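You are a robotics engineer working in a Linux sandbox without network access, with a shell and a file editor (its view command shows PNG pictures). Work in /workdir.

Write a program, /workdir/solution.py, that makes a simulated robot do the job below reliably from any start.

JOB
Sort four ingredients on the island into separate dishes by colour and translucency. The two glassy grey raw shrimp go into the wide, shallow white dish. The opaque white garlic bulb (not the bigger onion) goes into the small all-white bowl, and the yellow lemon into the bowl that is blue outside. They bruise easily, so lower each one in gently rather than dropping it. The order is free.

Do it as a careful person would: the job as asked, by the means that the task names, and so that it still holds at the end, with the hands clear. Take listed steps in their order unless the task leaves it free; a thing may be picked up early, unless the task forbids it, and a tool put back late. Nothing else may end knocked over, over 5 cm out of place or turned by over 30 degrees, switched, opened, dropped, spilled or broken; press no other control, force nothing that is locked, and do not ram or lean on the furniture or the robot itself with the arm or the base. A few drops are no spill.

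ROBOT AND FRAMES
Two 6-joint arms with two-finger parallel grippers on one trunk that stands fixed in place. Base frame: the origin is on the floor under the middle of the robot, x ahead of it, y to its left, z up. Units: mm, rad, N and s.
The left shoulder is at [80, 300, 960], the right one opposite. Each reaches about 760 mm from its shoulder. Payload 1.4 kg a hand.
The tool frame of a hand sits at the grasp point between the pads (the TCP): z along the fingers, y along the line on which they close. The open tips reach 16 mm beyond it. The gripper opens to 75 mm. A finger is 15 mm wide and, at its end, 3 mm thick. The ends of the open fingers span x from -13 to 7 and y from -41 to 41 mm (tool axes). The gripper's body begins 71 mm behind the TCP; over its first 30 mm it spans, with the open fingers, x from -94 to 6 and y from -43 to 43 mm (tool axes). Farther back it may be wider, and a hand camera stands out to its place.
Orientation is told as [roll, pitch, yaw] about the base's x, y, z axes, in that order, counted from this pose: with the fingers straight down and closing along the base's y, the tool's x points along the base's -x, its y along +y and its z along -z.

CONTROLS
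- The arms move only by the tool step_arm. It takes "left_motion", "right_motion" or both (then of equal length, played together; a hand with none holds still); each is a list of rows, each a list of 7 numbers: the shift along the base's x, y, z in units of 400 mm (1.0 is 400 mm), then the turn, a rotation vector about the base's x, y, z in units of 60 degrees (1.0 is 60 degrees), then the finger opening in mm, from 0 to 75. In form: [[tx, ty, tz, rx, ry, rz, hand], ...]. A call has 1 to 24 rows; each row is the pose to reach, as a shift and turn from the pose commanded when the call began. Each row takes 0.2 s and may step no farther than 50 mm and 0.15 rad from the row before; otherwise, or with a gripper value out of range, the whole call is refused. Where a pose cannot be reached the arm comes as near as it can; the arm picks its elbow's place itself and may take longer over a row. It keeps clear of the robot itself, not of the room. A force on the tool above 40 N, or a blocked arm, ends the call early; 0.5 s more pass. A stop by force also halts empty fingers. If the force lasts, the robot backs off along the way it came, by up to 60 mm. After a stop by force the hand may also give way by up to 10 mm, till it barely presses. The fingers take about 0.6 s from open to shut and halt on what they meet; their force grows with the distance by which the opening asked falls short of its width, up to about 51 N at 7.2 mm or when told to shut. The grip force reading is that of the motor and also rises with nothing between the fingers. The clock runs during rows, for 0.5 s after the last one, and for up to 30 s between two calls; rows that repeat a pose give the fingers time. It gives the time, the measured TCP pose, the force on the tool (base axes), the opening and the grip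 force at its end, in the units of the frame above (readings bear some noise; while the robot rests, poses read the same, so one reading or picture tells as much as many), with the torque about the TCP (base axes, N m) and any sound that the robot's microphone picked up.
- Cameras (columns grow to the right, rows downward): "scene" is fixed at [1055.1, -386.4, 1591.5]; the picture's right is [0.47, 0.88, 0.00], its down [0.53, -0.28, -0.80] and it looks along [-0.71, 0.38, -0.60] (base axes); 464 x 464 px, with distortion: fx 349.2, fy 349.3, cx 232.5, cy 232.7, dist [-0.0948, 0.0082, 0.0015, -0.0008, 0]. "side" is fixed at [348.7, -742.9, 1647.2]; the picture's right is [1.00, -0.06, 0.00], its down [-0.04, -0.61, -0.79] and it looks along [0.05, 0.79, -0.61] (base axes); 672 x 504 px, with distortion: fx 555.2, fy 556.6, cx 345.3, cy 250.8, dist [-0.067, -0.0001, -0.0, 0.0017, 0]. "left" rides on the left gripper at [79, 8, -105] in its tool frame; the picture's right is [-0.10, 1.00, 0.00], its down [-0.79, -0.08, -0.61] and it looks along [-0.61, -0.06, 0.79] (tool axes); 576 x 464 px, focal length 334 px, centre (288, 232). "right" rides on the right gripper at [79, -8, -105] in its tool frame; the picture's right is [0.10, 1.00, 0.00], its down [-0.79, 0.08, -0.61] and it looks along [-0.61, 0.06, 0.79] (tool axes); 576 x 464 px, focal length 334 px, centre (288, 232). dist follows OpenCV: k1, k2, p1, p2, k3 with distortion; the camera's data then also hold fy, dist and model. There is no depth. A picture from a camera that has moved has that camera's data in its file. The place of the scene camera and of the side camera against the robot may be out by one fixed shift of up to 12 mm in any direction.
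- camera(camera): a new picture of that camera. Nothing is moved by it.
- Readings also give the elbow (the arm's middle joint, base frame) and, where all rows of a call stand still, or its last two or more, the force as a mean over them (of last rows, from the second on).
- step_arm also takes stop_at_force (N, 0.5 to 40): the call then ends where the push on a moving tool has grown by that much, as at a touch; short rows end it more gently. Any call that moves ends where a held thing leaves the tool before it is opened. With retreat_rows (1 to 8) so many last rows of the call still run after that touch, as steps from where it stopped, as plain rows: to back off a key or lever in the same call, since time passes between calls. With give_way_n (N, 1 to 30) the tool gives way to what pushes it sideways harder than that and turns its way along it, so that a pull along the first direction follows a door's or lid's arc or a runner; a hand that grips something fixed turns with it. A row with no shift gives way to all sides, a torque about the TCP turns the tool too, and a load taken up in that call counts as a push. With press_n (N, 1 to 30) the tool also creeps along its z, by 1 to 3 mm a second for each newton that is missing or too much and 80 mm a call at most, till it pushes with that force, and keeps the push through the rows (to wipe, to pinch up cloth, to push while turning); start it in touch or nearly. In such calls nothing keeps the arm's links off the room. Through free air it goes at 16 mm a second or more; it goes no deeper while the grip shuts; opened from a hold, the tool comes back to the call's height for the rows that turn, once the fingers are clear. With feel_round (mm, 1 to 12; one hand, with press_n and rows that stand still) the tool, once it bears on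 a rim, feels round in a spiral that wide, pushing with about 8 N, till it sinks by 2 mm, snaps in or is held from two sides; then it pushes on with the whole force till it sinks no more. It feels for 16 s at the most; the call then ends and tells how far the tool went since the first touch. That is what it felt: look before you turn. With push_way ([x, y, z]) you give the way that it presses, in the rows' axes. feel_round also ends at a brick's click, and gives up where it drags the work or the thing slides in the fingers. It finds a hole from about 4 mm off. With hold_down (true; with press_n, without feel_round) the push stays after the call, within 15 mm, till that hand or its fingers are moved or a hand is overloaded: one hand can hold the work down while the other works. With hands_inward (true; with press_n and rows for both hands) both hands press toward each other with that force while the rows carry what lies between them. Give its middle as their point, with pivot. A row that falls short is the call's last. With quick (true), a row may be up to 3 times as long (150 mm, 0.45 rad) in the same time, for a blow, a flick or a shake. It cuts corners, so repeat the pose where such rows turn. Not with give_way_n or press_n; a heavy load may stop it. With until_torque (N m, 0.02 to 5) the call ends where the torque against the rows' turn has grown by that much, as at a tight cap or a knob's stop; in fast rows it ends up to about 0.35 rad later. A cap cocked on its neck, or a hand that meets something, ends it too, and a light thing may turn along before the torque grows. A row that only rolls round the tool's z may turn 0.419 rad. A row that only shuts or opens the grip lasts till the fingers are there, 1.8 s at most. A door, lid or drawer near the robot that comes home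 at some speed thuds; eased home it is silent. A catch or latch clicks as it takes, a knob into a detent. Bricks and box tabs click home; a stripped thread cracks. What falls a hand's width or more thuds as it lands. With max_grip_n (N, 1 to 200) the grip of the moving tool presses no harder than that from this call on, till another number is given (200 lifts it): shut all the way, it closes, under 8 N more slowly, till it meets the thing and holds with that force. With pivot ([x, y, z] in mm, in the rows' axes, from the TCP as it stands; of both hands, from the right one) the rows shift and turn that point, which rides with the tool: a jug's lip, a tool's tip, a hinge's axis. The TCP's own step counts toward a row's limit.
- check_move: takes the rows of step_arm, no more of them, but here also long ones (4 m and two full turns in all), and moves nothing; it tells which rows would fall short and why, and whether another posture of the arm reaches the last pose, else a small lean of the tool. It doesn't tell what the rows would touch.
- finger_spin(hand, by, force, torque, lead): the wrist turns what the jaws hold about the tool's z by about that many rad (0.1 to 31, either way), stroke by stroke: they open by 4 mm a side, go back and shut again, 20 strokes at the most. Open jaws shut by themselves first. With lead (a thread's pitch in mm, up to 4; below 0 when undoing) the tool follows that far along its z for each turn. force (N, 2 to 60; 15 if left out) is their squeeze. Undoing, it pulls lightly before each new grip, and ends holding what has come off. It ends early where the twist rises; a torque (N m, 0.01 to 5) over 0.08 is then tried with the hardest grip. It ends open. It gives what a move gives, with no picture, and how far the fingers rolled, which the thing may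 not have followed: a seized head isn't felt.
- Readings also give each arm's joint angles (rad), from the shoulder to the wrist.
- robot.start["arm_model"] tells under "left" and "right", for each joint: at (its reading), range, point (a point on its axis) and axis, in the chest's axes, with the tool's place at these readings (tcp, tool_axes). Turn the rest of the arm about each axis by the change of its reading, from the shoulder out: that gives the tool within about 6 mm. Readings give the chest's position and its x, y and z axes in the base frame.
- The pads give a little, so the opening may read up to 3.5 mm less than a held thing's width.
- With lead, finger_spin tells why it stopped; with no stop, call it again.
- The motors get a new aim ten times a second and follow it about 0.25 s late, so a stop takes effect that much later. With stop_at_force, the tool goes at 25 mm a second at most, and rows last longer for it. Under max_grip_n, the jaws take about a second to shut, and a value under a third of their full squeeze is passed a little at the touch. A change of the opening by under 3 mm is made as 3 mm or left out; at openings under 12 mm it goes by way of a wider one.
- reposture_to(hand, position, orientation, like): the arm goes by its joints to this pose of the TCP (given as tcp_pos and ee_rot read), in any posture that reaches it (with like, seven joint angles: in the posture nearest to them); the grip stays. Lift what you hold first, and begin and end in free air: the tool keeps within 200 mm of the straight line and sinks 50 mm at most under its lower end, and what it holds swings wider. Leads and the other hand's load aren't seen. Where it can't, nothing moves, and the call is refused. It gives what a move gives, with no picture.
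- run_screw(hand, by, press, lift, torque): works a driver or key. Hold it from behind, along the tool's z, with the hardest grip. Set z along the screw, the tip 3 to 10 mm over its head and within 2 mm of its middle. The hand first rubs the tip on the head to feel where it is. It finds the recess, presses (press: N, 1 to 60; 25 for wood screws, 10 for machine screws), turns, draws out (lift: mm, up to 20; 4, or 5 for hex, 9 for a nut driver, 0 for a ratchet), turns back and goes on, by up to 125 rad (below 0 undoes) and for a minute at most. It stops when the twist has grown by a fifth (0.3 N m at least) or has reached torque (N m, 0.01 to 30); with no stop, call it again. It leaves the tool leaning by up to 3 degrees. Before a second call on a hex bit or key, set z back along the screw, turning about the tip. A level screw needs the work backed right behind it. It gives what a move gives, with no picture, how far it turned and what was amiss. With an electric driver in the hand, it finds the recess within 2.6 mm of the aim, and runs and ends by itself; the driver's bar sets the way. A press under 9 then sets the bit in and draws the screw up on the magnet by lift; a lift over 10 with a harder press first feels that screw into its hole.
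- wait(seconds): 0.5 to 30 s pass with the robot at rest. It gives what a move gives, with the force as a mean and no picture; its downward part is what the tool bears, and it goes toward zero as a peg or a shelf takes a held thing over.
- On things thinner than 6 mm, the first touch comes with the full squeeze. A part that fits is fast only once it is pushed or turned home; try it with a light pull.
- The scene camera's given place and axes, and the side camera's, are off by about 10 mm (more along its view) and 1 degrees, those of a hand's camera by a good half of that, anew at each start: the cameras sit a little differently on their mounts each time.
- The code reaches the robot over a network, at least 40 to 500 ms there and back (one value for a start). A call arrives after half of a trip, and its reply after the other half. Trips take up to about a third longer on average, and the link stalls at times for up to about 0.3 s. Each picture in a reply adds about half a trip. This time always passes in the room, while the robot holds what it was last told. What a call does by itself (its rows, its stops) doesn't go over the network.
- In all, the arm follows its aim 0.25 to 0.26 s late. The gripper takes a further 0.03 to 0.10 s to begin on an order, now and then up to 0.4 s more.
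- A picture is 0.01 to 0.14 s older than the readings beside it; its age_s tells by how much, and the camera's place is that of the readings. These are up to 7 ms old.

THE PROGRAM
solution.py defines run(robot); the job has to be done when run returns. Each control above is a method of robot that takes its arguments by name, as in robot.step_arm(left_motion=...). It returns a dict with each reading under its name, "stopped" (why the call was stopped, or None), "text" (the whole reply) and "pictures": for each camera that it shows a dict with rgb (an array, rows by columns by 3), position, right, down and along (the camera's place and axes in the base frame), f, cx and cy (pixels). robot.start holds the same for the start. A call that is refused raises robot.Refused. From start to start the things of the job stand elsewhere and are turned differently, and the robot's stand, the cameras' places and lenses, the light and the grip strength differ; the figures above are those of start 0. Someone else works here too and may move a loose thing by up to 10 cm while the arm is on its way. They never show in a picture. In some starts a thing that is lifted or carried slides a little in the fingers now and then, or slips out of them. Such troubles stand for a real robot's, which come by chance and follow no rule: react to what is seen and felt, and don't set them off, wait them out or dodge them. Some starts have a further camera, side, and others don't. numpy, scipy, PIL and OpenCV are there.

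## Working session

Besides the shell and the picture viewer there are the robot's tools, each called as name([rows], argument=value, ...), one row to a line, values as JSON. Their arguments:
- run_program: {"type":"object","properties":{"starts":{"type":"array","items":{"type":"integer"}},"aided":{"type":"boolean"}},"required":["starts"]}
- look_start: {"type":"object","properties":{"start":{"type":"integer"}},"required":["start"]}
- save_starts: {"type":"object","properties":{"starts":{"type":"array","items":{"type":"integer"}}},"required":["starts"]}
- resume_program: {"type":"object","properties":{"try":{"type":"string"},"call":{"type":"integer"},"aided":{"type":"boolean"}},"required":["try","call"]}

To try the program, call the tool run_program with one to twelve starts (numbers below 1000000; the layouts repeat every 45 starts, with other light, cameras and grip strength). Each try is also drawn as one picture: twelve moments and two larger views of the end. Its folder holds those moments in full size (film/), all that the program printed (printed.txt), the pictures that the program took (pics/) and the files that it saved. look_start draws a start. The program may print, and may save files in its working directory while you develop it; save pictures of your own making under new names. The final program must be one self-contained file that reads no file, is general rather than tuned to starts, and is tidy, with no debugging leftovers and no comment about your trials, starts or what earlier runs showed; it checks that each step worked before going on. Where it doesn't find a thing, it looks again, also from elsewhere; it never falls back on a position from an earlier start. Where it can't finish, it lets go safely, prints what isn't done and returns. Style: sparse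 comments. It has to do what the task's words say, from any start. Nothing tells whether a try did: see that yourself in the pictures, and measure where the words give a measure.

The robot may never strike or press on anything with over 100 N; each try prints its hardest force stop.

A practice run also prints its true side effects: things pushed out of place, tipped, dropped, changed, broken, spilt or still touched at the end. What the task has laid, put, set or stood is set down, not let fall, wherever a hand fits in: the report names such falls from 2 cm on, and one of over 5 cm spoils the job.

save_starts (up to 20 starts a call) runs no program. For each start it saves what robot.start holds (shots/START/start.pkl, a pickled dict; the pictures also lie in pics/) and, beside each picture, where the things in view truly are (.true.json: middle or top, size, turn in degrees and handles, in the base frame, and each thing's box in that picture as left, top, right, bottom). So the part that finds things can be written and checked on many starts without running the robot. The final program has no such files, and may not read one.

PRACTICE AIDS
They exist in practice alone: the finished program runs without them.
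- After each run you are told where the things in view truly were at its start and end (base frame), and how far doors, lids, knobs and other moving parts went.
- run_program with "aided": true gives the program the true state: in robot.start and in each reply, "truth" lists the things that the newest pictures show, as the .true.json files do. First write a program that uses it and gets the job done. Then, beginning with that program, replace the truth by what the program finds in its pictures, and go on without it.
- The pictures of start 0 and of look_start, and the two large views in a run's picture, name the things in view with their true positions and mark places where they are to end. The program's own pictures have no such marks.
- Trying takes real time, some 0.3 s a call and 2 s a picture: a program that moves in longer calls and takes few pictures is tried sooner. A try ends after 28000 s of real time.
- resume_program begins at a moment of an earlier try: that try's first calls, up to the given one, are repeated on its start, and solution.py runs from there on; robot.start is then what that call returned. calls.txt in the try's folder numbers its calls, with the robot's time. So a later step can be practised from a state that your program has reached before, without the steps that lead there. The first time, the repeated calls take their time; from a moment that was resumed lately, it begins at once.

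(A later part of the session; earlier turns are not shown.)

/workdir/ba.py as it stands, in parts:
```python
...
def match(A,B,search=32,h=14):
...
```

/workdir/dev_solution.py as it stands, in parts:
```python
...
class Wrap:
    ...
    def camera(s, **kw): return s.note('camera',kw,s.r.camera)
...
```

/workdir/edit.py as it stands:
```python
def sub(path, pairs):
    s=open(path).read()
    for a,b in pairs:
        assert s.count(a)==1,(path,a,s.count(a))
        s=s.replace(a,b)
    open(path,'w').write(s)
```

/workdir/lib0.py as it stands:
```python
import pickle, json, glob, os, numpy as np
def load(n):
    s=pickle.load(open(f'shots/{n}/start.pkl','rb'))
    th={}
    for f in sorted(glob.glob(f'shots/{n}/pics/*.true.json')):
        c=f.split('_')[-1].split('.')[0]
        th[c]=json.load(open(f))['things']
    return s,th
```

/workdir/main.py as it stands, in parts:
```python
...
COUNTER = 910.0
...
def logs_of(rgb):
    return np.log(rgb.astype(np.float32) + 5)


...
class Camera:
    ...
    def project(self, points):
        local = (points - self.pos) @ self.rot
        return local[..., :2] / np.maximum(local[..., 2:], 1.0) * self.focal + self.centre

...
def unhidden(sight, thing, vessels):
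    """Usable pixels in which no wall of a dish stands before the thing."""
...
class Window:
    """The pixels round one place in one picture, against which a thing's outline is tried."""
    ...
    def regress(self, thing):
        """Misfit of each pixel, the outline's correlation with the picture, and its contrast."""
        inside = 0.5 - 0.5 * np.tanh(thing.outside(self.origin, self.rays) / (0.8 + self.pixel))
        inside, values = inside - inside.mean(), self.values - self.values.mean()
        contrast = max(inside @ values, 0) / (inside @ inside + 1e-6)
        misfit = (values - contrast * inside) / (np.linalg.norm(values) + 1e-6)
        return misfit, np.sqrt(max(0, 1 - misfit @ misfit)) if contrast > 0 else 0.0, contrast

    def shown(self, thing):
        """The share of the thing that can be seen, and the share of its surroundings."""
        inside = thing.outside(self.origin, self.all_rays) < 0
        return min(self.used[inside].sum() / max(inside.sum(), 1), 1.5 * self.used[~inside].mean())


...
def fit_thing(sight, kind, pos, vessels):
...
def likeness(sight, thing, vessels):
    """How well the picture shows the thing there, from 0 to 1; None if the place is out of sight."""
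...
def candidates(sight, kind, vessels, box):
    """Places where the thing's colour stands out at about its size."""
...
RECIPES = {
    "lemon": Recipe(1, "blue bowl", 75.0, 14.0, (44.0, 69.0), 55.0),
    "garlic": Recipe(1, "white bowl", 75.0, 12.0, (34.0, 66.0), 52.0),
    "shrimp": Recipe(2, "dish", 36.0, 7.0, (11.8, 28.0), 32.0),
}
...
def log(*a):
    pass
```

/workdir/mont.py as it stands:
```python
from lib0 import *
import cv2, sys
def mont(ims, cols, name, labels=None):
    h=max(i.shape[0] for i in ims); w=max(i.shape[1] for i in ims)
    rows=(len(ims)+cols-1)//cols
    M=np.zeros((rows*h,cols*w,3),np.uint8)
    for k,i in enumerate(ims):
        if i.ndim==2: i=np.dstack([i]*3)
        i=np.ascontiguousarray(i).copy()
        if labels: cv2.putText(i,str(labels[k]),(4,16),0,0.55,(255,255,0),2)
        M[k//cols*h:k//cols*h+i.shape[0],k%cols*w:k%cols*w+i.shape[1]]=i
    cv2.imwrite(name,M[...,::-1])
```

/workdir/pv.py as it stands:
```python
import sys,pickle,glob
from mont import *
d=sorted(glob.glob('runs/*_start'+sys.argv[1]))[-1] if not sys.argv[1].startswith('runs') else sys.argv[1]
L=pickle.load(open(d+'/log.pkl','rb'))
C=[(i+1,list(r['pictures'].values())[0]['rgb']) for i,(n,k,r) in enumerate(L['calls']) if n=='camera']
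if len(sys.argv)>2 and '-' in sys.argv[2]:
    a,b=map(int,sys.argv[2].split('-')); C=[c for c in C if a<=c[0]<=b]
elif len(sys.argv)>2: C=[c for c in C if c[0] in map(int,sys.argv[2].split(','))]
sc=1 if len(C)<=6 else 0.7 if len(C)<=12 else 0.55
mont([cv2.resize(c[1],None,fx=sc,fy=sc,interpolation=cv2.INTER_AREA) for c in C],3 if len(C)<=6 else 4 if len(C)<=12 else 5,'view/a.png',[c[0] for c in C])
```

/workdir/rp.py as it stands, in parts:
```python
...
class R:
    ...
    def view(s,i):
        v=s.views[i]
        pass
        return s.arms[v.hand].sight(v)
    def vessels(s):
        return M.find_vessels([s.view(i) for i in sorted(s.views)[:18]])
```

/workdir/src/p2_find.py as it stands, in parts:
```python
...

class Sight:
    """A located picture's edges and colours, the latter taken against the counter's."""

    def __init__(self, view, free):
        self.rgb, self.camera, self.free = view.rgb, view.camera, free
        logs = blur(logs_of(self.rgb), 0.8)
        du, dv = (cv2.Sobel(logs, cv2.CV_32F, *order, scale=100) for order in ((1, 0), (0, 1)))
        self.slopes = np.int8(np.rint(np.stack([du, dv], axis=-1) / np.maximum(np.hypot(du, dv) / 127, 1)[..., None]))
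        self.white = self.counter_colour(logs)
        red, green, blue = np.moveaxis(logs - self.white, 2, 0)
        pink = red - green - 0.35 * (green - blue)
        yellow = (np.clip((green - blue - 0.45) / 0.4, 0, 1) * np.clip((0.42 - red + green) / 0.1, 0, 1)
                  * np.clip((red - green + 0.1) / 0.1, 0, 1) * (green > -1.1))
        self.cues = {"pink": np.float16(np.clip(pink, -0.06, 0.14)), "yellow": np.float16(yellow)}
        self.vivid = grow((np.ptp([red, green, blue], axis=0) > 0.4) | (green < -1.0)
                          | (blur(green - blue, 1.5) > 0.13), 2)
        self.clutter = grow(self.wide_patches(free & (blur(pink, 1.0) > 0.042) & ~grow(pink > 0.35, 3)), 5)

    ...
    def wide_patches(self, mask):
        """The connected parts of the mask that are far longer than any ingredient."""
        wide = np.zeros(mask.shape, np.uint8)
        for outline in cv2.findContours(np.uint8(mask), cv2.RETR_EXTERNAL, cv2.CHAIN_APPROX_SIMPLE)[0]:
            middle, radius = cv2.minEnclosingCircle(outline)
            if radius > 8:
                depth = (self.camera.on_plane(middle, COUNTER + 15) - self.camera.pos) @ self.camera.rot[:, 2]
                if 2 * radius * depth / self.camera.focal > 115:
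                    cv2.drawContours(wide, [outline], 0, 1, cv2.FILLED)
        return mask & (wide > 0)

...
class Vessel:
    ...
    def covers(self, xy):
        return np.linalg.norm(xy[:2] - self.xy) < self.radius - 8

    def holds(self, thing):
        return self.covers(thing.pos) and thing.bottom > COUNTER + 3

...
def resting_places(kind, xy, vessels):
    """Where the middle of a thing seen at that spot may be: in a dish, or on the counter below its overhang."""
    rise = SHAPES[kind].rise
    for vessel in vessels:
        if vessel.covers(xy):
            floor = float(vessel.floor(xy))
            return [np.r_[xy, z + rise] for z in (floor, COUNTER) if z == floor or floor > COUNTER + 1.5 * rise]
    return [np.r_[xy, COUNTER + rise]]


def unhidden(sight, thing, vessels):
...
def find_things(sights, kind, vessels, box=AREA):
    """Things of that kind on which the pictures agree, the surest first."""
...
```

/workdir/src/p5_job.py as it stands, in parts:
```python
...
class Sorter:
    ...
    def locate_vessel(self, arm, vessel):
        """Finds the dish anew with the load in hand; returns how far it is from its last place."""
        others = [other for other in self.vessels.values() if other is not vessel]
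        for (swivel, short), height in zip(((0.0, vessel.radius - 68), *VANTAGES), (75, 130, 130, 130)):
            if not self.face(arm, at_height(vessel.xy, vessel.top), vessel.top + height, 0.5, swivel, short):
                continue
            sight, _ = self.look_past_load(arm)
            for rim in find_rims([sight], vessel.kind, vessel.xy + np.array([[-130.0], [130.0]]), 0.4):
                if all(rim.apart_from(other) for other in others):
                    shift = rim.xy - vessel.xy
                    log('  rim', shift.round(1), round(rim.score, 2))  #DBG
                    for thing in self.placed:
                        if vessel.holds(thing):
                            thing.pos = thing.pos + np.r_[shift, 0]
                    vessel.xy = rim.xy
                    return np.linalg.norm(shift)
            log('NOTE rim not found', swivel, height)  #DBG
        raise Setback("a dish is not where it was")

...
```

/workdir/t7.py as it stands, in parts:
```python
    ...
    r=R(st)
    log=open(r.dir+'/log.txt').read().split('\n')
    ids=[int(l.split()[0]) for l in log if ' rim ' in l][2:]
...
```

View /workdir/view/a.png

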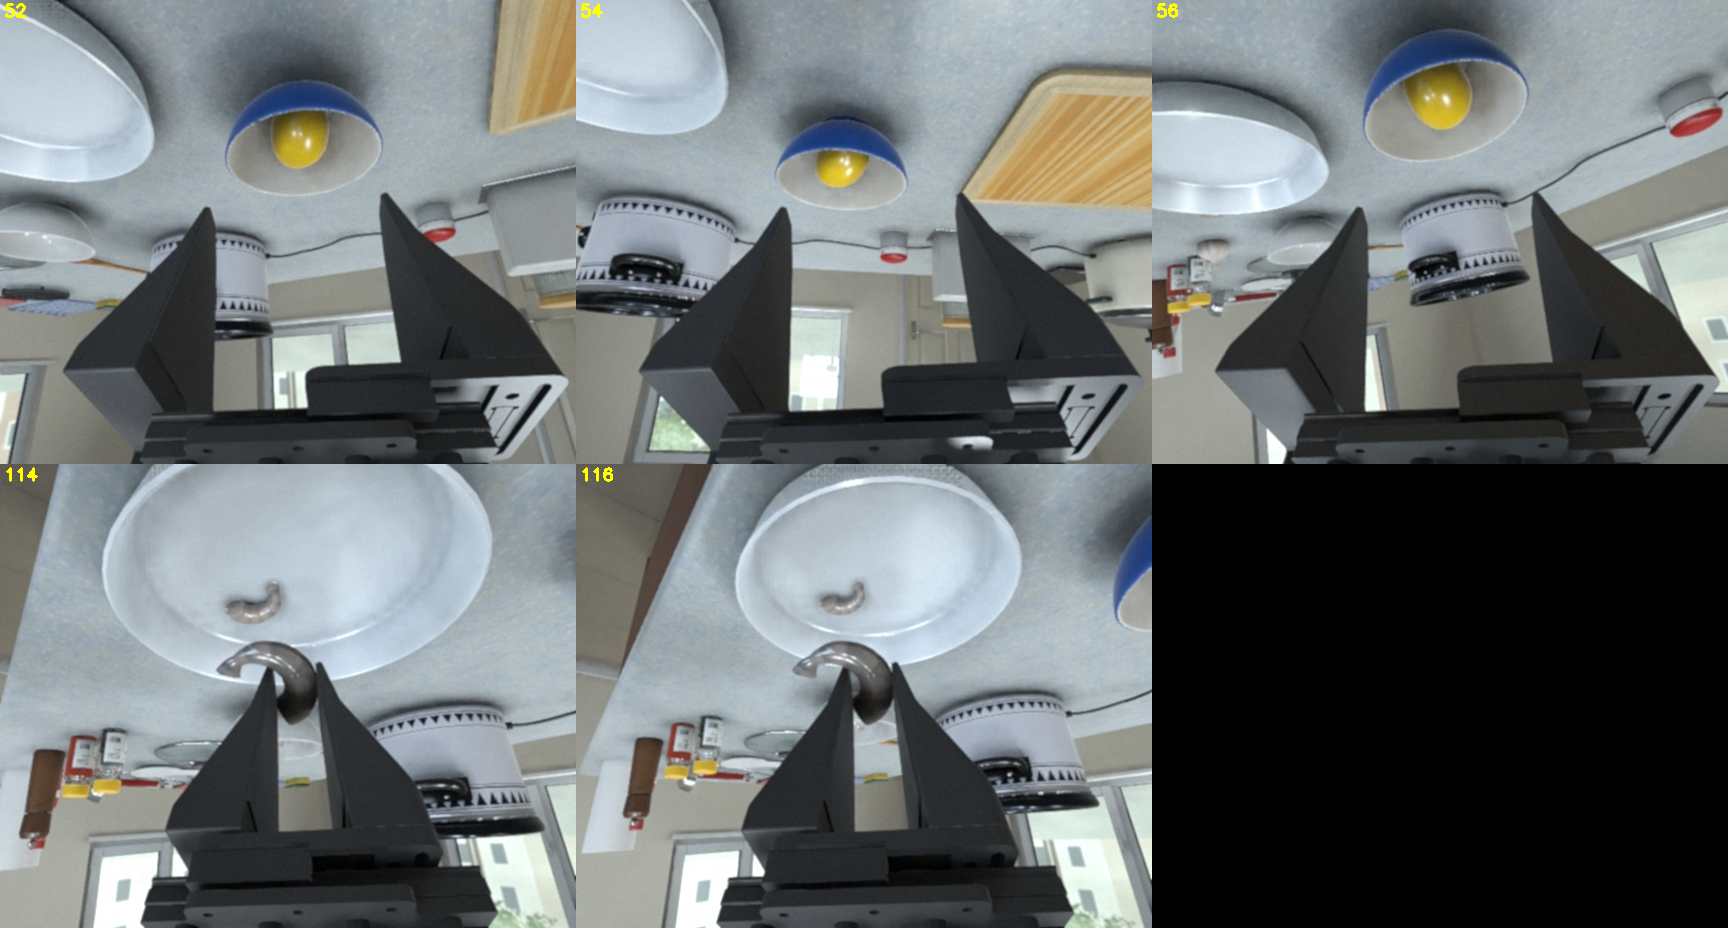

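```bash
cd /workdir && cat > t_d.py <<'E'
from rp import *
from mont import mont
r=R(71); V=list(r.vessels().values()); ims=[]
for i in (52,54,56):
    s=r.view(i); box=np.array([[400,-100],[830,320.]])
    for p in M.candidates(s,'lemon',V,box):
        t=M.fit_thing(s,'lemon',p,V)
        if t:
            w=M.Window(s,'lemon',t.pos,M.unhidden(s,t,V))
            print(i,p.round(),t.pos.round(),M.likeness(s,t,V),w.shown(t),w.regress(t)[1:])
        else: print(i,p.round(),None)
    ims.append(np.dstack([np.uint8(s.cues['yellow'].astype(float)*255)]*3))
    l=M.logs_of(s.rgb)-s.white
    px=np.int32(s.camera.project(np.array([614,104,960.]))); print(l[px[1]-10:px[1]+11:10,px[0]].round(2), np.exp(s.white))
mont(ims,3,'view/a.png',[52,54,56])
E
python3 t_d.py
```

```text
52 [655.  90. 951.] None
[[ 0.15  0.01 -0.38]
 [ 0.2   0.02 -1.22]
 [ 0.23  0.05 -1.44]] [160.75587 170.29419 173.19836]
54 [665.  98. 956.] None
[[ 0.1  -0.05 -0.58]
 [ 0.28  0.09 -1.05]
 [ 0.32  0.15 -1.16]] [171.29648 182.09956 185.27565]
56 [650.  80. 952.] None
[[ 0.16  0.01 -0.57]
 [ 0.22  0.03 -1.1 ]
 [ 0.27  0.08 -1.47]] [162.14738 172.91795 177.46304]
```

View /workdir/view/a.png

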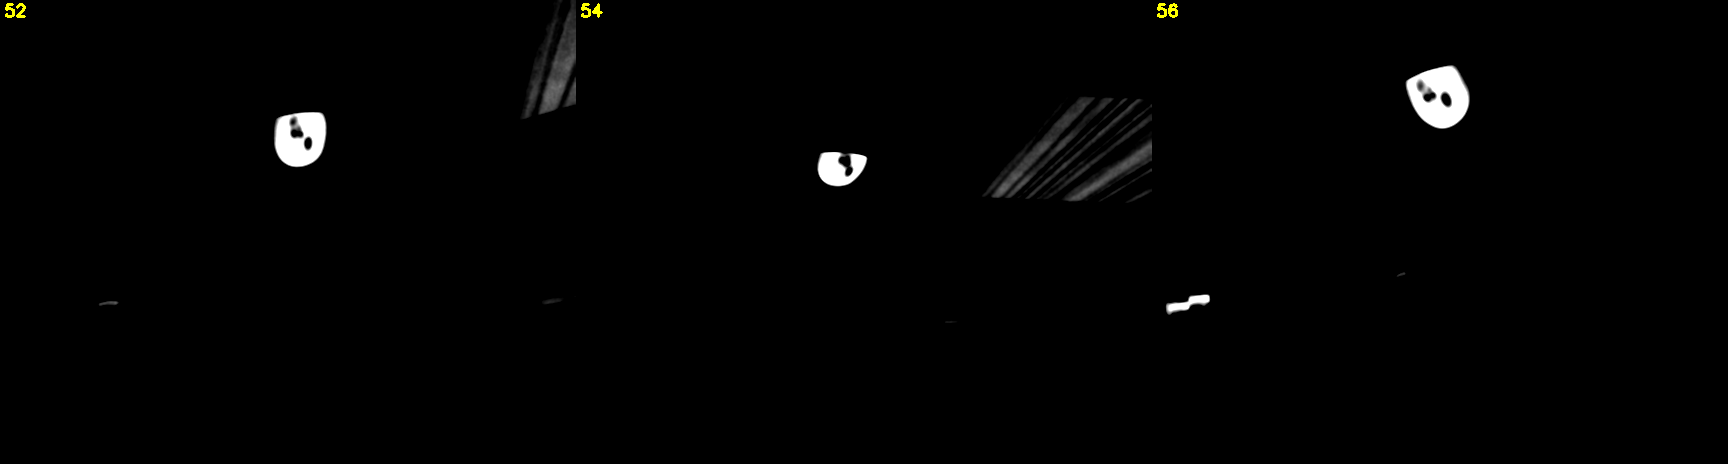

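```bash
cd /workdir && python3 - <<'E'
from edit import sub
sub('src/p2_find.py',[
("""        self.cues = {"pink": np.float16(np.clip(pink, -0.06, 0.14)), "yellow": np.float16(yellow)}
""","""        cv2.drawContours(yellow, outlines(yellow > 0.9), -1, 1.0, cv2.FILLED)
        self.cues = {"pink": np.float16(np.clip(pink, -0.06, 0.14)), "yellow": np.float16(yellow)}
"""),
("""        for outline in cv2.findContours(np.uint8(mask), cv2.RETR_EXTERNAL, cv2.CHAIN_APPROX_SIMPLE)[0]:
""","""        for outline in outlines(mask):
"""),
("""class Sight:
""","""def outlines(mask):
    return cv2.findContours(np.uint8(mask), cv2.RETR_EXTERNAL, cv2.CHAIN_APPROX_SIMPLE)[0]


class Sight:
"""),
("""        if vessel.covers(xy):
            floor = float(vessel.floor(xy))
            return [np.r_[xy, z + rise] for z in (floor, COUNTER) if z == floor or floor > COUNTER + 1.5 * rise]
    return [np.r_[xy, COUNTER + rise]]
""","""        if vessel.covers(xy):
            inside = xy if vessel.kind == "dish" else vessel.xy + 0.25 * (xy - vessel.xy)
            below = [np.r_[xy, COUNTER + rise]] if vessel.floor(xy) > COUNTER + 1.5 * rise else []
            return [np.r_[inside, vessel.floor(inside) + rise], *below]
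    return [np.r_[xy, COUNTER + rise]]
""")])
sub('src/p5_job.py',[("(0.0, vessel.radius - 68)","(0.0, 1.6 * (vessel.radius - 72))")])
E
./build.sh; python3 t_d.py 2>&1 | grep "^5"
cat > t_check.py <<'E'
"""Scores of things in their dishes in every check picture of the runs."""
import sys,re
from rp import *
for d in sys.argv[1:]:
    r=R(d); V=r.vessels(); vs=list(V.values()); out=[]
    for line in open(d+'/log.txt'):
        m=re.match(r'\s*(\d+) +[\d.]+ +(?:NOTE )?left (unseen |outside )?(\w+)',line)
        if m and int(m[1]) in r.views and m[2]!='outside ':
            i=int(m[1]); k=m[3]; v=V[M.RECIPES[k].vessel]
            f=M.find_things([r.view(i)],k,vs,v.xy+np.array([[-150],[150]]))
            out.append(k[0]+str([(round(float(t.score),2),bool(v.holds(t))) for t in f]).replace('True','in').replace('False','OUT'))
    print(d[5:],' '.join(out),flush=True)
E
(python3 t_check.py runs/019* > /tmp/a.txt 2>&1 &  python3 t_check.py runs/015* runs/011* > /tmp/b.txt 2>&1; wait); cat /tmp/a.txt /tmp/b.txt
```

```text
52 [628. 104. 946.] [620. 104. 946.] 0.907989769497268 0.8658854166666666 (np.float64(0.907989769497268), np.float64(0.8803038232595026))
54 [632. 105. 946.] [619. 104. 946.] 0.8400721169946784 0.6715867158671587 (np.float64(0.8400721169946784), np.float64(0.7921002399216955))
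56 [625. 104. 946.] [620. 104. 946.] 0.9528944182187093 0.867027027027027 (np.float64(0.9528944182187093), np.float64(0.9559413181275328))
019_start70 l[(0.79, in)] g[(0.86, in)] s[(0.95, in)] s[(0.91, in), (0.81, in)]
019_start71 l[(0.95, in)] g[(0.76, in)] s[(0.92, in)] s[(0.94, in), (0.76, in)]
019_start72 l[(0.95, in)] g[(0.75, in)] s[(0.92, in), (0.86, OUT)] s[(0.93, in), (0.86, in)]
019_start73 l[(0.9, in)] g[(0.88, in)] s[(0.83, in)] s[(0.92, in), (0.9, in)]
019_start74 l[(0.89, in)] g[(0.8, in)] s[(0.95, in), (0.87, OUT)] s[(0.94, in), (0.89, in)]
019_start75 l[(0.77, in)] g[(0.75, in)] s[(0.91, in)] s[(0.89, in), (0.72, in)]
015_start66 s[(0.93, in)] l[(0.91, in)] s[(0.86, in), (0.85, in)] g[(0.79, in)]
015_start67 g[] l[(0.94, in)] s[(0.92, in)] s[(0.91, in), (0.88, in)] g[(0.81, in)]
015_start68 l[(0.97, in)] g[(0.83, in)] s[(0.94, in)] s[(0.95, in), (0.95, in)]
015_start69 l[(0.97, in)] s[(0.91, in)] g[(0.87, in)] s[(0.89, in), (0.83, in)]
011_start64 l[(0.97, in)] g[(0.81, in)] s[] s[(0.89, in)]
011_start65 l[(0.95, in)] g[(0.76, in)] s[(0.94, in)] s[(0.91, in), (0.85, in)]
```

run_program(starts=[76,77,78,79,80,81,82,83,84,85], aided=true)

```text
start 76: the program ran to its end; ended at 230 s after 131 calls; force stops 0; side effects: none; picture: runs/020_start76/film.png
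truly, at the start (base frame, mm): garlic bulb middle [498.0, -363.0, 936.0], turned 144.0 degrees; cereal bowl middle [709.0, -259.0, 944.0], turned -73.0 degrees; lemon middle [497.0, 405.0, 938.0], turned -28.0 degrees; cereal bowl middle [709.0, 241.0, 944.0], turned 162.0 degrees; peeled shrimp middle [479.0, -239.0, 916.0], turned -13.0 degrees; shrimp dish middle [538.0, -5.0, 932.0], turned 177.0 degrees; peeled shrimp middle [484.0, 249.0, 916.0], turned -173.0 degrees; paprika jar middle [560.0, -550.0, 960.0], turned 90.0 degrees; lid middle [560.0, -550.0, 1004.0], turned 90.0 degrees; salt shaker middle [580.0, -620.0, 954.0], turned 90.0 degrees; oregano jar middle [590.0, -480.0, 960.0], turned 90.0 degrees; pepper mill middle [530.0, -700.0, 1000.0], turned 90.0 degrees; lid middle [590.0, -480.0, 1004.0], turned 90.0 degrees; hot sauce bottle middle [550.0, -800.0, 1001.0], turned 90.0 degrees; lid middle [550.0, -800.0, 1087.0], turned 90.0 degrees
truly, at the end (base frame, mm): garlic bulb middle [729.0, -255.0, 947.0], turned 157.0 degrees; cereal bowl middle [709.0, -259.0, 944.0], turned -73.0 degrees; lemon middle [708.0, 239.0, 946.0], turned -4.0 degrees; cereal bowl middle [708.0, 241.0, 944.0], turned 163.0 degrees; peeled shrimp middle [501.0, -45.0, 921.0], turned 86.0 degrees; shrimp dish middle [538.0, -5.0, 932.0], turned 177.0 degrees; peeled shrimp middle [513.0, 59.0, 921.0], turned 167.0 degrees; lid middle [590.0, -480.0, 1004.0], turned 90.0 degrees; lid middle [560.0, -550.0, 1004.0], turned 90.0 degrees; oregano jar middle [590.0, -480.0, 960.0], turned 90.0 degrees; paprika jar middle [560.0, -550.0, 960.0], turned 90.0 degrees; salt shaker middle [580.0, -620.0, 954.0], turned 90.0 degrees
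truly, parts that move: kitchen timer's dial turns from 0 (shut) to 355 (open) degrees: 0 at the start, 0 to 0 on the way, 0 at the end; heat dial turns from 0 (shut) to 180 (open) degrees: 0 at the start, 0 to 0 on the way, 0 at the end

start 77: the program ran to its end; ended at 261 s after 123 calls; force stops 0; side effects: none; picture: runs/020_start77/film.png
truly, at the start (base frame, mm): garlic bulb middle [410.0, -415.0, 936.0], turned 50.0 degrees; cereal bowl middle [615.0, -319.0, 944.0], turned 150.0 degrees; lemon middle [405.0, 262.0, 938.0], turned 104.0 degrees; cereal bowl middle [703.0, 187.0, 944.0], turned 119.0 degrees; peeled shrimp middle [376.0, -226.0, 916.0], turned 108.0 degrees; shrimp dish middle [561.0, -78.0, 932.0], turned 5.0 degrees; peeled shrimp middle [381.0, 96.0, 916.0], turned 165.0 degrees; lid middle [490.0, -530.0, 1004.0], turned 90.0 degrees; lid middle [460.0, -600.0, 1004.0], turned 90.0 degrees; oregano jar middle [490.0, -530.0, 960.0], turned 90.0 degrees; paprika jar middle [460.0, -600.0, 960.0], turned 90.0 degrees; salt shaker middle [480.0, -670.0, 954.0], turned 90.0 degrees; pepper mill middle [430.0, -750.0, 1000.0], turned 90.0 degrees; bamboo chopping board middle [621.0, 522.0, 915.0], turned 93.0 degrees; hot sauce bottle middle [450.0, -850.0, 1001.0], turned 90.0 degrees; lid middle [450.0, -850.0, 1087.0], turned 90.0 degrees
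truly, at the end (base frame, mm): garlic bulb middle [623.0, -316.0, 944.0], turned 63.0 degrees; cereal bowl middle [615.0, -319.0, 944.0], turned 150.0 degrees; lemon middle [723.0, 179.0, 951.0], turned 171.0 degrees; cereal bowl middle [703.0, 187.0, 944.0], turned 118.0 degrees; peeled shrimp middle [558.0, -121.0, 921.0], turned 98.0 degrees; shrimp dish middle [561.0, -78.0, 932.0], turned 5.0 degrees; peeled shrimp middle [521.0, -42.0, 921.0], turned 165.0 degrees; lid middle [490.0, -530.0, 1004.0], turned 90.0 degrees; oregano jar middle [490.0, -530.0, 960.0], turned 90.0 degrees; lid middle [460.0, -600.0, 1004.0], turned 90.0 degrees; paprika jar middle [460.0, -600.0, 960.0], turned 90.0 degrees; salt shaker middle [480.0, -670.0, 954.0], turned 90.0 degrees; bamboo chopping board middle [621.0, 522.0, 915.0], turned 93.0 degrees
truly, parts that move: kitchen timer's dial turns from 0 (shut) to 355 (open) degrees: 0 at the start, 0 to 0 on the way, 0 at the end; heat dial turns from 0 (shut) to 180 (open) degrees: 0 at the start, 0 to 0 on the way, 0 at the end

start 78: the program ran to its end; ended at 217 s after 122 calls; force stops 0; side effects: none; picture: runs/020_start78/film.png
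truly, at the start (base frame, mm): garlic bulb middle [456.0, -254.0, 936.0], turned 143.0 degrees; cereal bowl middle [626.0, -236.0, 944.0], turned -61.0 degrees; lemon middle [506.0, 338.0, 938.0], turned -93.0 degrees; cereal bowl middle [693.0, 302.0, 944.0], turned 133.0 degrees; peeled shrimp middle [469.0, -175.0, 916.0], turned 27.0 degrees; shrimp dish middle [520.0, 50.0, 932.0], turned 180.0 degrees; peeled shrimp middle [490.0, 216.0, 916.0], turned -149.0 degrees; oregano jar middle [540.0, -430.0, 960.0], turned 90.0 degrees; paprika jar middle [510.0, -500.0, 960.0], turned 90.0 degrees; lid middle [540.0, -430.0, 1004.0], turned 90.0 degrees; lid middle [510.0, -500.0, 1004.0], turned 90.0 degrees; salt shaker middle [530.0, -570.0, 954.0], turned 90.0 degrees; pepper mill middle [480.0, -650.0, 1000.0], turned 90.0 degrees
truly, at the end (base frame, mm): garlic bulb middle [634.0, -234.0, 944.0], turned 105.0 degrees; cereal bowl middle [626.0, -236.0, 944.0], turned -61.0 degrees; lemon middle [713.0, 300.0, 949.0], turned -16.0 degrees; cereal bowl middle [693.0, 302.0, 944.0], turned 133.0 degrees; peeled shrimp middle [504.0, 7.0, 921.0], turned 88.0 degrees; shrimp dish middle [520.0, 50.0, 932.0], turned -180.0 degrees; peeled shrimp middle [519.0, 87.0, 921.0], turned 176.0 degrees; lid middle [540.0, -430.0, 1004.0], turned 90.0 degrees; lid middle [510.0, -500.0, 1004.0], turned 90.0 degrees; oregano jar middle [540.0, -430.0, 960.0], turned 90.0 degrees; paprika jar middle [510.0, -500.0, 960.0], turned 90.0 degrees; salt shaker middle [530.0, -570.0, 954.0], turned 90.0 degrees; pepper mill middle [480.0, -650.0, 1000.0], turned 90.0 degrees
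truly, parts that move: kitchen timer's dial turns from 0 (shut) to 355 (open) degrees: 0 at the start, 0 to 0 on the way, 0 at the end; heat dial turns from 0 (shut) to 180 (open) degrees: 0 at the start, 0 to 0 on the way, 0 at the end

start 79: the program ran to its end; ended at 244 s after 140 calls; force stops 0; side effects: none; picture: runs/020_start79/film.png
truly, at the start (base frame, mm): garlic bulb middle [358.0, -166.0, 936.0], turned -3.0 degrees; cereal bowl middle [594.0, -157.0, 944.0], turned 130.0 degrees; lemon middle [483.0, 403.0, 938.0], turned 14.0 degrees; cereal bowl middle [738.0, 342.0, 944.0], turned 27.0 degrees; peeled shrimp middle [460.0, -62.0, 916.0], turned 86.0 degrees; shrimp dish middle [441.0, 106.0, 932.0], turned 84.0 degrees; peeled shrimp middle [588.0, 289.0, 916.0], turned -97.0 degrees; lid middle [460.0, -450.0, 1004.0], turned 90.0 degrees; paprika jar middle [460.0, -450.0, 960.0], turned 90.0 degrees; pepper mill middle [430.0, -600.0, 1000.0], turned 90.0 degrees; salt shaker middle [480.0, -520.0, 954.0], turned 90.0 degrees; lid middle [490.0, -380.0, 1004.0], turned 90.0 degrees; oregano jar middle [490.0, -380.0, 960.0], turned 90.0 degrees; hot sauce bottle middle [450.0, -700.0, 1001.0], turned 90.0 degrees
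truly, at the end (base frame, mm): garlic bulb middle [601.0, -156.0, 944.0], turned -18.0 degrees; cereal bowl middle [594.0, -157.0, 944.0], turned 130.0 degrees; lemon middle [742.0, 340.0, 946.0], turned 7.0 degrees; cereal bowl middle [738.0, 342.0, 944.0], turned 27.0 degrees; peeled shrimp middle [444.0, 63.0, 921.0], turned 110.0 degrees; shrimp dish middle [441.0, 106.0, 932.0], turned 84.0 degrees; peeled shrimp middle [426.0, 147.0, 921.0], turned -136.0 degrees; lid middle [460.0, -450.0, 1004.0], turned 90.0 degrees; lid middle [490.0, -380.0, 1004.0], turned 90.0 degrees; paprika jar middle [460.0, -450.0, 960.0], turned 90.0 degrees; oregano jar middle [490.0, -380.0, 960.0], turned 90.0 degrees; salt shaker middle [480.0, -520.0, 954.0], turned 90.0 degrees; pepper mill middle [430.0, -600.0, 1000.0], turned 90.0 degrees
truly, parts that move: heat dial turns from 0 (shut) to 180 (open) degrees: 0 at the start, 0 to 0 on the way, 0 at the end; kitchen timer's dial turns from 0 (shut) to 355 (open) degrees: 0 at the start, 0 to 0 on the way, 0 at the end

start 80: the program ran to its end; ended at 213 s after 123 calls; force stops 0; side effects: none; picture: runs/020_start80/film.png
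truly, at the start (base frame, mm): garlic bulb middle [390.0, -544.0, 936.0], turned 155.0 degrees; cereal bowl middle [562.0, -329.0, 944.0], turned -61.0 degrees; lemon middle [429.0, 181.0, 938.0], turned 14.0 degrees; cereal bowl middle [711.0, 98.0, 944.0], turned 10.0 degrees; peeled shrimp middle [393.0, -321.0, 916.0], turned -94.0 degrees; shrimp dish middle [470.0, -100.0, 932.0], turned 180.0 degrees; peeled shrimp middle [578.0, 123.0, 916.0], turned -119.0 degrees; lid middle [460.0, -650.0, 1004.0], turned 90.0 degrees; lid middle [490.0, -580.0, 1004.0], turned 90.0 degrees; paprika jar middle [460.0, -650.0, 960.0], turned 90.0 degrees; oregano jar middle [490.0, -580.0, 960.0], turned 90.0 degrees; salt shaker middle [480.0, -720.0, 954.0], turned 90.0 degrees; pepper mill middle [430.0, -800.0, 1000.0], turned 90.0 degrees; bamboo chopping board middle [621.0, 472.0, 915.0], turned 93.0 degrees
truly, at the end (base frame, mm): garlic bulb middle [566.0, -327.0, 944.0], turned -179.0 degrees; cereal bowl middle [562.0, -329.0, 944.0], turned -61.0 degrees; lemon middle [720.0, 107.0, 947.0], turned -13.0 degrees; cereal bowl middle [711.0, 98.0, 944.0], turned 10.0 degrees; peeled shrimp middle [470.0, -142.0, 921.0], turned -102.0 degrees; shrimp dish middle [470.0, -100.0, 932.0], turned 180.0 degrees; peeled shrimp middle [469.0, -66.0, 921.0], turned -177.0 degrees; lid middle [490.0, -580.0, 1004.0], turned 90.0 degrees; oregano jar middle [490.0, -580.0, 960.0], turned 90.0 degrees; lid middle [460.0, -650.0, 1004.0], turned 90.0 degrees; paprika jar middle [460.0, -650.0, 960.0], turned 90.0 degrees; bamboo chopping board middle [621.0, 472.0, 915.0], turned 93.0 degrees
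truly, parts that move: kitchen timer's dial turns from 0 (shut) to 355 (open) degrees: 0 at the start, 0 to 0 on the way, 0 at the end; heat dial turns from 0 (shut) to 180 (open) degrees: 0 at the start, 0 to 0 on the way, 0 at the end

start 81: the program ran to its end; ended at 210 s after 122 calls; force stops 0; side effects: none; picture: runs/020_start81/film.png
truly, at the start (base frame, mm): garlic bulb middle [436.0, -325.0, 936.0], turned -5.0 degrees; cereal bowl middle [605.0, -291.0, 944.0], turned 88.0 degrees; lemon middle [424.0, 235.0, 938.0], turned 158.0 degrees; cereal bowl middle [602.0, 221.0, 944.0], turned 13.0 degrees; peeled shrimp middle [453.0, -200.0, 916.0], turned -21.0 degrees; shrimp dish middle [470.0, -50.0, 932.0], turned 180.0 degrees; peeled shrimp middle [435.0, 120.0, 916.0], turned 159.0 degrees; lid middle [490.0, -530.0, 1004.0], turned 90.0 degrees; lid middle [460.0, -600.0, 1004.0], turned 90.0 degrees; oregano jar middle [490.0, -530.0, 960.0], turned 90.0 degrees; paprika jar middle [460.0, -600.0, 960.0], turned 90.0 degrees; salt shaker middle [480.0, -670.0, 954.0], turned 90.0 degrees; pepper mill middle [430.0, -750.0, 1000.0], turned 90.0 degrees; bamboo chopping board middle [621.0, 522.0, 915.0], turned 93.0 degrees; hot sauce bottle middle [450.0, -850.0, 1001.0], turned 90.0 degrees; lid middle [450.0, -850.0, 1087.0], turned 90.0 degrees
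truly, at the end (base frame, mm): garlic bulb middle [612.0, -289.0, 944.0], turned -4.0 degrees; cereal bowl middle [605.0, -291.0, 944.0], turned 88.0 degrees; lemon middle [603.0, 220.0, 946.0], turned 168.0 degrees; cereal bowl middle [602.0, 221.0, 944.0], turned 13.0 degrees; peeled shrimp middle [451.0, -95.0, 921.0], turned 95.0 degrees; shrimp dish middle [470.0, -50.0, 932.0], turned -180.0 degrees; peeled shrimp middle [451.0, -11.0, 921.0], turned 171.0 degrees; lid middle [490.0, -530.0, 1004.0], turned 90.0 degrees; oregano jar middle [490.0, -530.0, 960.0], turned 90.0 degrees; lid middle [460.0, -600.0, 1004.0], turned 90.0 degrees; paprika jar middle [460.0, -600.0, 960.0], turned 90.0 degrees; salt shaker middle [480.0, -670.0, 954.0], turned 90.0 degrees; bamboo chopping board middle [621.0, 522.0, 915.0], turned 93.0 degrees
truly, parts that move: heat dial turns from 0 (shut) to 180 (open) degrees: 0 at the start, 0 to 0 on the way, 0 at the end; kitchen timer's dial turns from 0 (shut) to 355 (open) degrees: 0 at the start, 0 to 0 on the way, 0 at the end

start 82: the program ran to its end; ended at 243 s after 134 calls; force stops 0; side effects: none; picture: runs/020_start82/film.png
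truly, at the start (base frame, mm): garlic bulb middle [526.0, -156.0, 936.0], turned 99.0 degrees; cereal bowl middle [716.0, -185.0, 944.0], turned 161.0 degrees; lemon middle [549.0, 415.0, 938.0], turned 34.0 degrees; cereal bowl middle [724.0, 309.0, 944.0], turned 113.0 degrees; peeled shrimp middle [535.0, -261.0, 916.0], turned 135.0 degrees; shrimp dish middle [644.0, 40.0, 932.0], turned -90.0 degrees; peeled shrimp middle [525.0, 274.0, 916.0], turned -120.0 degrees; oregano jar middle [640.0, -430.0, 960.0], turned 90.0 degrees; paprika jar middle [610.0, -500.0, 960.0], turned 90.0 degrees; lid middle [640.0, -430.0, 1004.0], turned 90.0 degrees; lid middle [610.0, -500.0, 1004.0], turned 90.0 degrees; salt shaker middle [630.0, -570.0, 954.0], turned 90.0 degrees; pepper mill middle [580.0, -650.0, 1000.0], turned 90.0 degrees
truly, at the end (base frame, mm): garlic bulb middle [736.0, -181.0, 948.0], turned 79.0 degrees; cereal bowl middle [716.0, -185.0, 944.0], turned 161.0 degrees; lemon middle [742.0, 311.0, 949.0], turned 4.0 degrees; cereal bowl middle [724.0, 309.0, 944.0], turned 113.0 degrees; peeled shrimp middle [603.0, -3.0, 921.0], turned 102.0 degrees; shrimp dish middle [644.0, 40.0, 932.0], turned -90.0 degrees; peeled shrimp middle [622.0, 78.0, 921.0], turned 177.0 degrees; lid middle [610.0, -500.0, 1004.0], turned 90.0 degrees; lid middle [640.0, -430.0, 1004.0], turned 90.0 degrees; paprika jar middle [610.0, -500.0, 960.0], turned 90.0 degrees; oregano jar middle [640.0, -430.0, 960.0], turned 90.0 degrees
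truly, parts that move: kitchen timer's dial turns from 0 (shut) to 355 (open) degrees: 0 at the start, 0 to 0 on the way, 0 at the end; heat dial turns from 0 (shut) to 180 (open) degrees: 0 at the start, 0 to 0 on the way, 0 at the end

start 83: the program ran to its end; ended at 214 s after 118 calls; force stops 0; side effects: none; picture: runs/020_start83/film.png
truly, at the start (base frame, mm): garlic bulb middle [510.0, -322.0, 936.0], turned 0.0 degrees; cereal bowl middle [717.0, -253.0, 944.0], turned -40.0 degrees; lemon middle [484.0, 296.0, 938.0], turned -38.0 degrees; cereal bowl middle [721.0, 208.0, 944.0], turned -5.0 degrees; peeled shrimp middle [472.0, -170.0, 916.0], turned -23.0 degrees; shrimp dish middle [570.0, 0.0, 932.0], turned 180.0 degrees; peeled shrimp middle [496.0, 206.0, 916.0], turned -128.0 degrees; oregano jar middle [590.0, -480.0, 960.0], turned 90.0 degrees; lid middle [590.0, -480.0, 1004.0], turned 90.0 degrees; paprika jar middle [560.0, -550.0, 960.0], turned 90.0 degrees; lid middle [560.0, -550.0, 1004.0], turned 90.0 degrees; salt shaker middle [580.0, -620.0, 954.0], turned 90.0 degrees
truly, at the end (base frame, mm): garlic bulb middle [739.0, -250.0, 948.0], turned 5.0 degrees; cereal bowl middle [717.0, -253.0, 944.0], turned -40.0 degrees; lemon middle [732.0, 204.0, 947.0], turned -7.0 degrees; cereal bowl middle [719.0, 207.0, 944.0], turned -4.0 degrees; peeled shrimp middle [472.0, -170.0, 916.0], turned -23.0 degrees; shrimp dish middle [570.0, 0.0, 932.0], turned -180.0 degrees; peeled shrimp middle [551.0, 38.0, 921.0], turned -162.0 degrees; lid middle [590.0, -480.0, 1004.0], turned 90.0 degrees; lid middle [560.0, -550.0, 1004.0], turned 90.0 degrees; oregano jar middle [590.0, -480.0, 960.0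], turned 90.0 degrees; paprika jar middle [560.0, -550.0, 960.0], turned 90.0 degrees; salt shaker middle [580.0, -620.0, 954.0], turned 90.0 degrees
truly, parts that move: kitchen timer's dial turns from 0 (shut) to 355 (open) degrees: 0 at the start, 0 to 0 on the way, 0 at the end; heat dial turns from 0 (shut) to 180 (open) degrees: 0 at the start, 0 to 0 on the way, 0 at the end
47 NOTE rim not in place
49 NOTE rim not found 0.0 75
110 SETBACK a pose is out of reach
111 SETBACK a pose is out of reach
112 SETBACK a pose is out of reach
113 SETBACK a pose is out of reach
114 SETBACK a pose is out of reach
115 SETBACK a pose is out of reach
116 SETBACK a pose is out of reach
117 SETBACK a pose is out of reach
Not done: 1 shrimp not seen in the dish.

start 84: the program ran to its end; ended at 249 s after 121 calls; force stops 0; side effects: none; picture: runs/020_start84/film.png
truly, at the start (base frame, mm): garlic bulb middle [405.0, -290.0, 936.0], turned 101.0 degrees; cereal bowl middle [552.0, -323.0, 944.0], turned -86.0 degrees; lemon middle [473.0, 287.0, 938.0], turned 117.0 degrees; cereal bowl middle [649.0, 272.0, 944.0], turned 97.0 degrees; peeled shrimp middle [583.0, -183.0, 916.0], turned -142.0 degrees; shrimp dish middle [497.0, -2.0, 932.0], turned 178.0 degrees; peeled shrimp middle [407.0, 155.0, 916.0], turned -87.0 degrees; lid middle [460.0, -550.0, 1004.0], turned 90.0 degrees; paprika jar middle [460.0, -550.0, 960.0], turned 90.0 degrees; lid middle [490.0, -480.0, 1004.0], turned 90.0 degrees; oregano jar middle [490.0, -480.0, 960.0], turned 90.0 degrees; salt shaker middle [480.0, -620.0, 954.0], turned 90.0 degrees; pepper mill middle [430.0, -700.0, 1000.0], turned 90.0 degrees; hot sauce bottle middle [450.0, -800.0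, 1001.0], turned 90.0 degrees; lid middle [450.0, -800.0, 1087.0], turned 90.0 degrees; bamboo chopping board middle [621.0, 572.0, 915.0], turned 93.0 degrees
truly, at the end (base frame, mm): garlic bulb middle [556.0, -323.0, 944.0], turned 99.0 degrees; cereal bowl middle [552.0, -323.0, 944.0], turned -86.0 degrees; lemon middle [660.0, 271.0, 947.0], turned 173.0 degrees; cereal bowl middle [649.0, 272.0, 944.0], turned 97.0 degrees; peeled shrimp middle [483.0, -39.0, 921.0], turned -87.0 degrees; shrimp dish middle [497.0, -2.0, 932.0], turned 178.0 degrees; peeled shrimp middle [473.0, 56.0, 921.0], turned -169.0 degrees; lid middle [490.0, -480.0, 1004.0], turned 90.0 degrees; oregano jar middle [490.0, -480.0, 960.0], turned 90.0 degrees; lid middle [460.0, -550.0, 1004.0], turned 90.0 degrees; paprika jar middle [460.0, -550.0, 960.0], turned 90.0 degrees; salt shaker middle [480.0, -620.0, 954.0], turned 90.0 degrees; pepper mill middle [430.0, -700.0, 1000.0], turned 90.0 degrees
truly, parts that move: heat dial turns from 0 (shut) to 180 (open) degrees: 0 at the start, 0 to 0 on the way, 0 at the end

start 85: the program ran to its end; ended at 290 s after 140 calls; force stops 0; side effects: none; picture: runs/020_start85/film.png
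truly, at the start (base frame, mm): garlic bulb middle [390.0, -228.0, 936.0], turned -77.0 degrees; cereal bowl middle [611.0, -157.0, 944.0], turned -41.0 degrees; lemon middle [399.0, 505.0, 938.0], turned -136.0 degrees; cereal bowl middle [705.0, 343.0, 944.0], turned -9.0 degrees; peeled shrimp middle [437.0, -101.0, 916.0], turned -23.0 degrees; shrimp dish middle [499.0, 105.0, 932.0], turned 84.0 degrees; peeled shrimp middle [496.0, 299.0, 916.0], turned -147.0 degrees; lid middle [460.0, -450.0, 1004.0], turned 90.0 degrees; paprika jar middle [460.0, -450.0, 960.0], turned 90.0 degrees; pepper mill middle [430.0, -600.0, 1000.0], turned 90.0 degrees; salt shaker middle [480.0, -520.0, 954.0], turned 90.0 degrees; lid middle [490.0, -380.0, 1004.0], turned 90.0 degrees; oregano jar middle [490.0, -380.0, 960.0], turned 90.0 degrees; hot sauce bottle middle [450.0, -700.0, 1001.0], turned 90.0 degrees; lid middle [450.0, -700.0, 1087.0], turned 90.0 degrees
truly, at the end (base frame, mm): garlic bulb middle [618.0, -153.0, 944.0], turned -78.0 degrees; cereal bowl middle [611.0, -157.0, 944.0], turned -41.0 degrees; lemon middle [726.0, 341.0, 950.0], turned -169.0 degrees; cereal bowl middle [705.0, 343.0, 944.0], turned -9.0 degrees; peeled shrimp middle [481.0, 44.0, 921.0], turned 86.0 degrees; shrimp dish middle [499.0, 105.0, 932.0], turned 84.0 degrees; peeled shrimp middle [485.0, 146.0, 919.0], turned -27.0 degrees; lid middle [460.0, -450.0, 1004.0], turned 90.0 degrees; lid middle [490.0, -380.0, 1004.0], turned 90.0 degrees; paprika jar middle [460.0, -450.0, 960.0], turned 90.0 degrees; oregano jar middle [490.0, -380.0, 960.0], turned 90.0 degrees; salt shaker middle [480.0, -520.0, 954.0], turned 90.0 degrees; pepper mill middle [430.0, -600.0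, 1000.0], turned 90.0 degrees; lid middle [450.0, -700.0, 1087.0], turned 90.0 degrees; hot sauce bottle middle [450.0, -700.0, 1001.0], turned 90.0 degrees
truly, parts that move: kitchen timer's dial turns from 0 (shut) to 355 (open) degrees: 0 at the start, 0 to 0 on the way, 0 at the end; heat dial turns from 0 (shut) to 180 (open) degrees: 0 at the start, 0 to 0 on the way, 0 at the end
89 NOTE rim not found 0.0 75
114 SETBACK the shrimp slipped out
118 NOTE left outside shrimp [502. 247. 916.]
```

```bash
cd /workdir && sed -n 26,66p runs/020_start83/log.txt | cut -c1-170; grep -A3 "== shrimp right" runs/020_start83/log.txt | head -8 | cut -c1-170;  grep -B1 "== shrimp right" runs/020_start83/log.txt | head -3; python3 pv.py 83 42,47,49,51
```

```text
 32  40.6 garlic [([499.0, -310.0], np.float64(0.84))]
 32  40.6 shrimp [([483.0, 210.0], np.float64(0.93)), ([467.0, -168.0], np.float64(0.9))]
 32  40.6 vessels {'white bowl': ([711.6, -248.6], 0.85), 'dish': ([563.3, 2.5], 0.77), 'blue bowl': ([708.6, 212.7], 0.73)} jars [[585.0, -475.0], [556.0, -546.0]]
 32  40.6   grip (array([473.6, 298.9, 938.7]), array([  0., -20., -32.]), np.float64(2.7))
 32  40.6 == lemon left [474. 298. 938.]
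 33  59.1   drive l 10 [ 451.2  304.6 1041.3] miss [-1.5  1.5  1.3] F [-8.2, 0.2, -5.9] gap 74.9 0.1 
 34  59.1   spot shrimp [([1.8, 0.6, 0.0], -1, 1, np.float64(0.95))]
 34  59.1   spot lemon [([1.0, 0.1, 0.0], 174, 1, np.float64(0.96))]
 34  59.1   grip (array([474.6, 299. , 938.7]), array([  0., -20., -38.]), np.float64(4.0))
 35  61.4   drive l 4 [466.  305.  998.2] miss [-1.1  0.1  5.3] F [0.0, -1.4, 2.1] gap 74.9 0.1 
 36  62.7   drive l 3 [466.4 305.  995.5] miss [-1.3  0.2  5.8] F [-0.3, 0.3, 1.9] gap 74.9 0.0 
 36  62.7   crept [-0.7  0.1  2.6]
 37  62.7   spot shrimp [([0.2, 1.4, 0.0], -1, 0, np.float64(0.94))]
 37  62.7   spot lemon [([0.4, 0.7, 0.0], 0, 0, np.float64(0.96))]
 37  62.7   grip (array([475.1, 299.7, 938.7]), array([ -0., -20., -38.]), np.float64(3.2))
 38  66.5   drive l 11 [475.  302.5 948.1] miss [0.1 2.3 5.4] F [-0.1, 0.2, 2.1] gap 74.9 0.0 
 39  67.8   drive l 3 [475.4 300.6 942.7] miss [0.5 2.1 5.7] F [0.9, 0.6, 1.7] gap 74.9 0.0 
 40  69.1   drive l 3 [473.3 299.9 936.9] miss [-1.3  1.8  2.2] F [-3.5, 0.3, -0.7] gap 74.9 0.0 
 41  70.3   drive l 3 [474.6 299.6 937.2] miss [-1.   1.6  1.4] F [0.1, -0.2, 0.1] gap 74.9 0.1 
 41  70.3   crept [-0.4 -0.2 -1.6]
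 42  72.8   drive l 3 [475.3 299.3 936.9] miss [-0.4  1.3  1.1] F [1.1, -0.4, 0.2] gap 55.5 9.4 
 43  75.4   drive l 10 [465.8 304.  981.6] miss [ -1.8  -1.7 -11.3] F [0.6, -0.1, -2.6] gap 55.5 9.2 
 44  78.7   drive l 13 [ 640.6  215.3 1047.4] miss [-3.7  1.6 -4.6] F [-13.0, 1.9, -7.8] gap 55.5 9.4 
 45  78.7   slide 1.0
 45  78.7   rim [3.8 0.7] 0.77
 45  78.7   release [724.8 211.8 951. ] [11.9 -1.6 42.6] [ -0. -54.  -8.] 9.7
 46  81.5   drive l 7 [ 715.7  210.5 1023.3] miss [-3.1 -2.1 -3.7] F [-14.1, 1.9, -5.9] gap 55.5 9.2 
 46  81.5   crept [-3.1 -2.1 -3.7]
 47  81.5   slide -5.0
 47  81.5 NOTE rim not in place
 48  83.8   drive l 6 [ 650.4  216.  1045.1] miss [ 2.3  1.7 -6.9] F [9.7, -1.2, 3.6] gap 55.5 9.2 
 49  83.8   slide 1.0
 49  83.8 NOTE rim not found 0.0 75
 50  86.6   drive l 8 [ 559.4  227.7 1094.9] miss [ -0.7   1.7 -12.1] F [3.8, -0.5, -0.8] gap 55.5 9.6 
 51  86.6   slide 1.0
 51  86.6   rim [ 0.5 -0.4] 0.87
 51  86.6   release [725.3 211.4 951. ] [11.9 -1.6 42.6] [ -0. -54.  -8.] 9.7
 52  90.9   drive l 13 [ 713.3  210.9 1019.4] miss [-6.1 -1.3 -7.6] F [-2.0, -1.1, -0.8] gap 55.5 9.0 
 53  92.2   drive l 3 [ 717.5  211.4 1020.5] miss [ -5.3  -1.6 -11.2] F [-4.3, -0.1, -2.0] gap 55.5 9.4 
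 53  92.2   crept [-1.8 -0.8 -6.6]
 54  92.2   slide 1.0
109 196.6 == shrimp right [ 468. -168.  916.]
110 201.6   drive l 14 [ 261.3  339.6 1080.6] miss [ 1.3 -0.4  0.6] F [1.1, -1.5, 2.7] gap 74.9 0.0 
110 201.6 SETBACK a pose is out of reach
111 202.9   drive r 3 [ 261.9 -340.5 1080.9] miss [ 1.3 -0.3  0.5] F [1.0, 0.5, 0.7] gap 74.9 0.0 
--
111 202.9 == shrimp right [ 468. -168.  916.]
111 202.9 SETBACK a pose is out of reach
112 204.4   drive r 3 [ 261.9 -340.5 1080.9] miss [ 1.3 -0.3  0.5] F [0.8, 0.8, 1.0] gap 74.9 0.0 
109 196.6   grip (array([ 472.6, -158.8,  925.8]), array([ -0., -40., -53.]), np.float64(13.2))
109 196.6 == shrimp right [ 468. -168.  916.]
--
```

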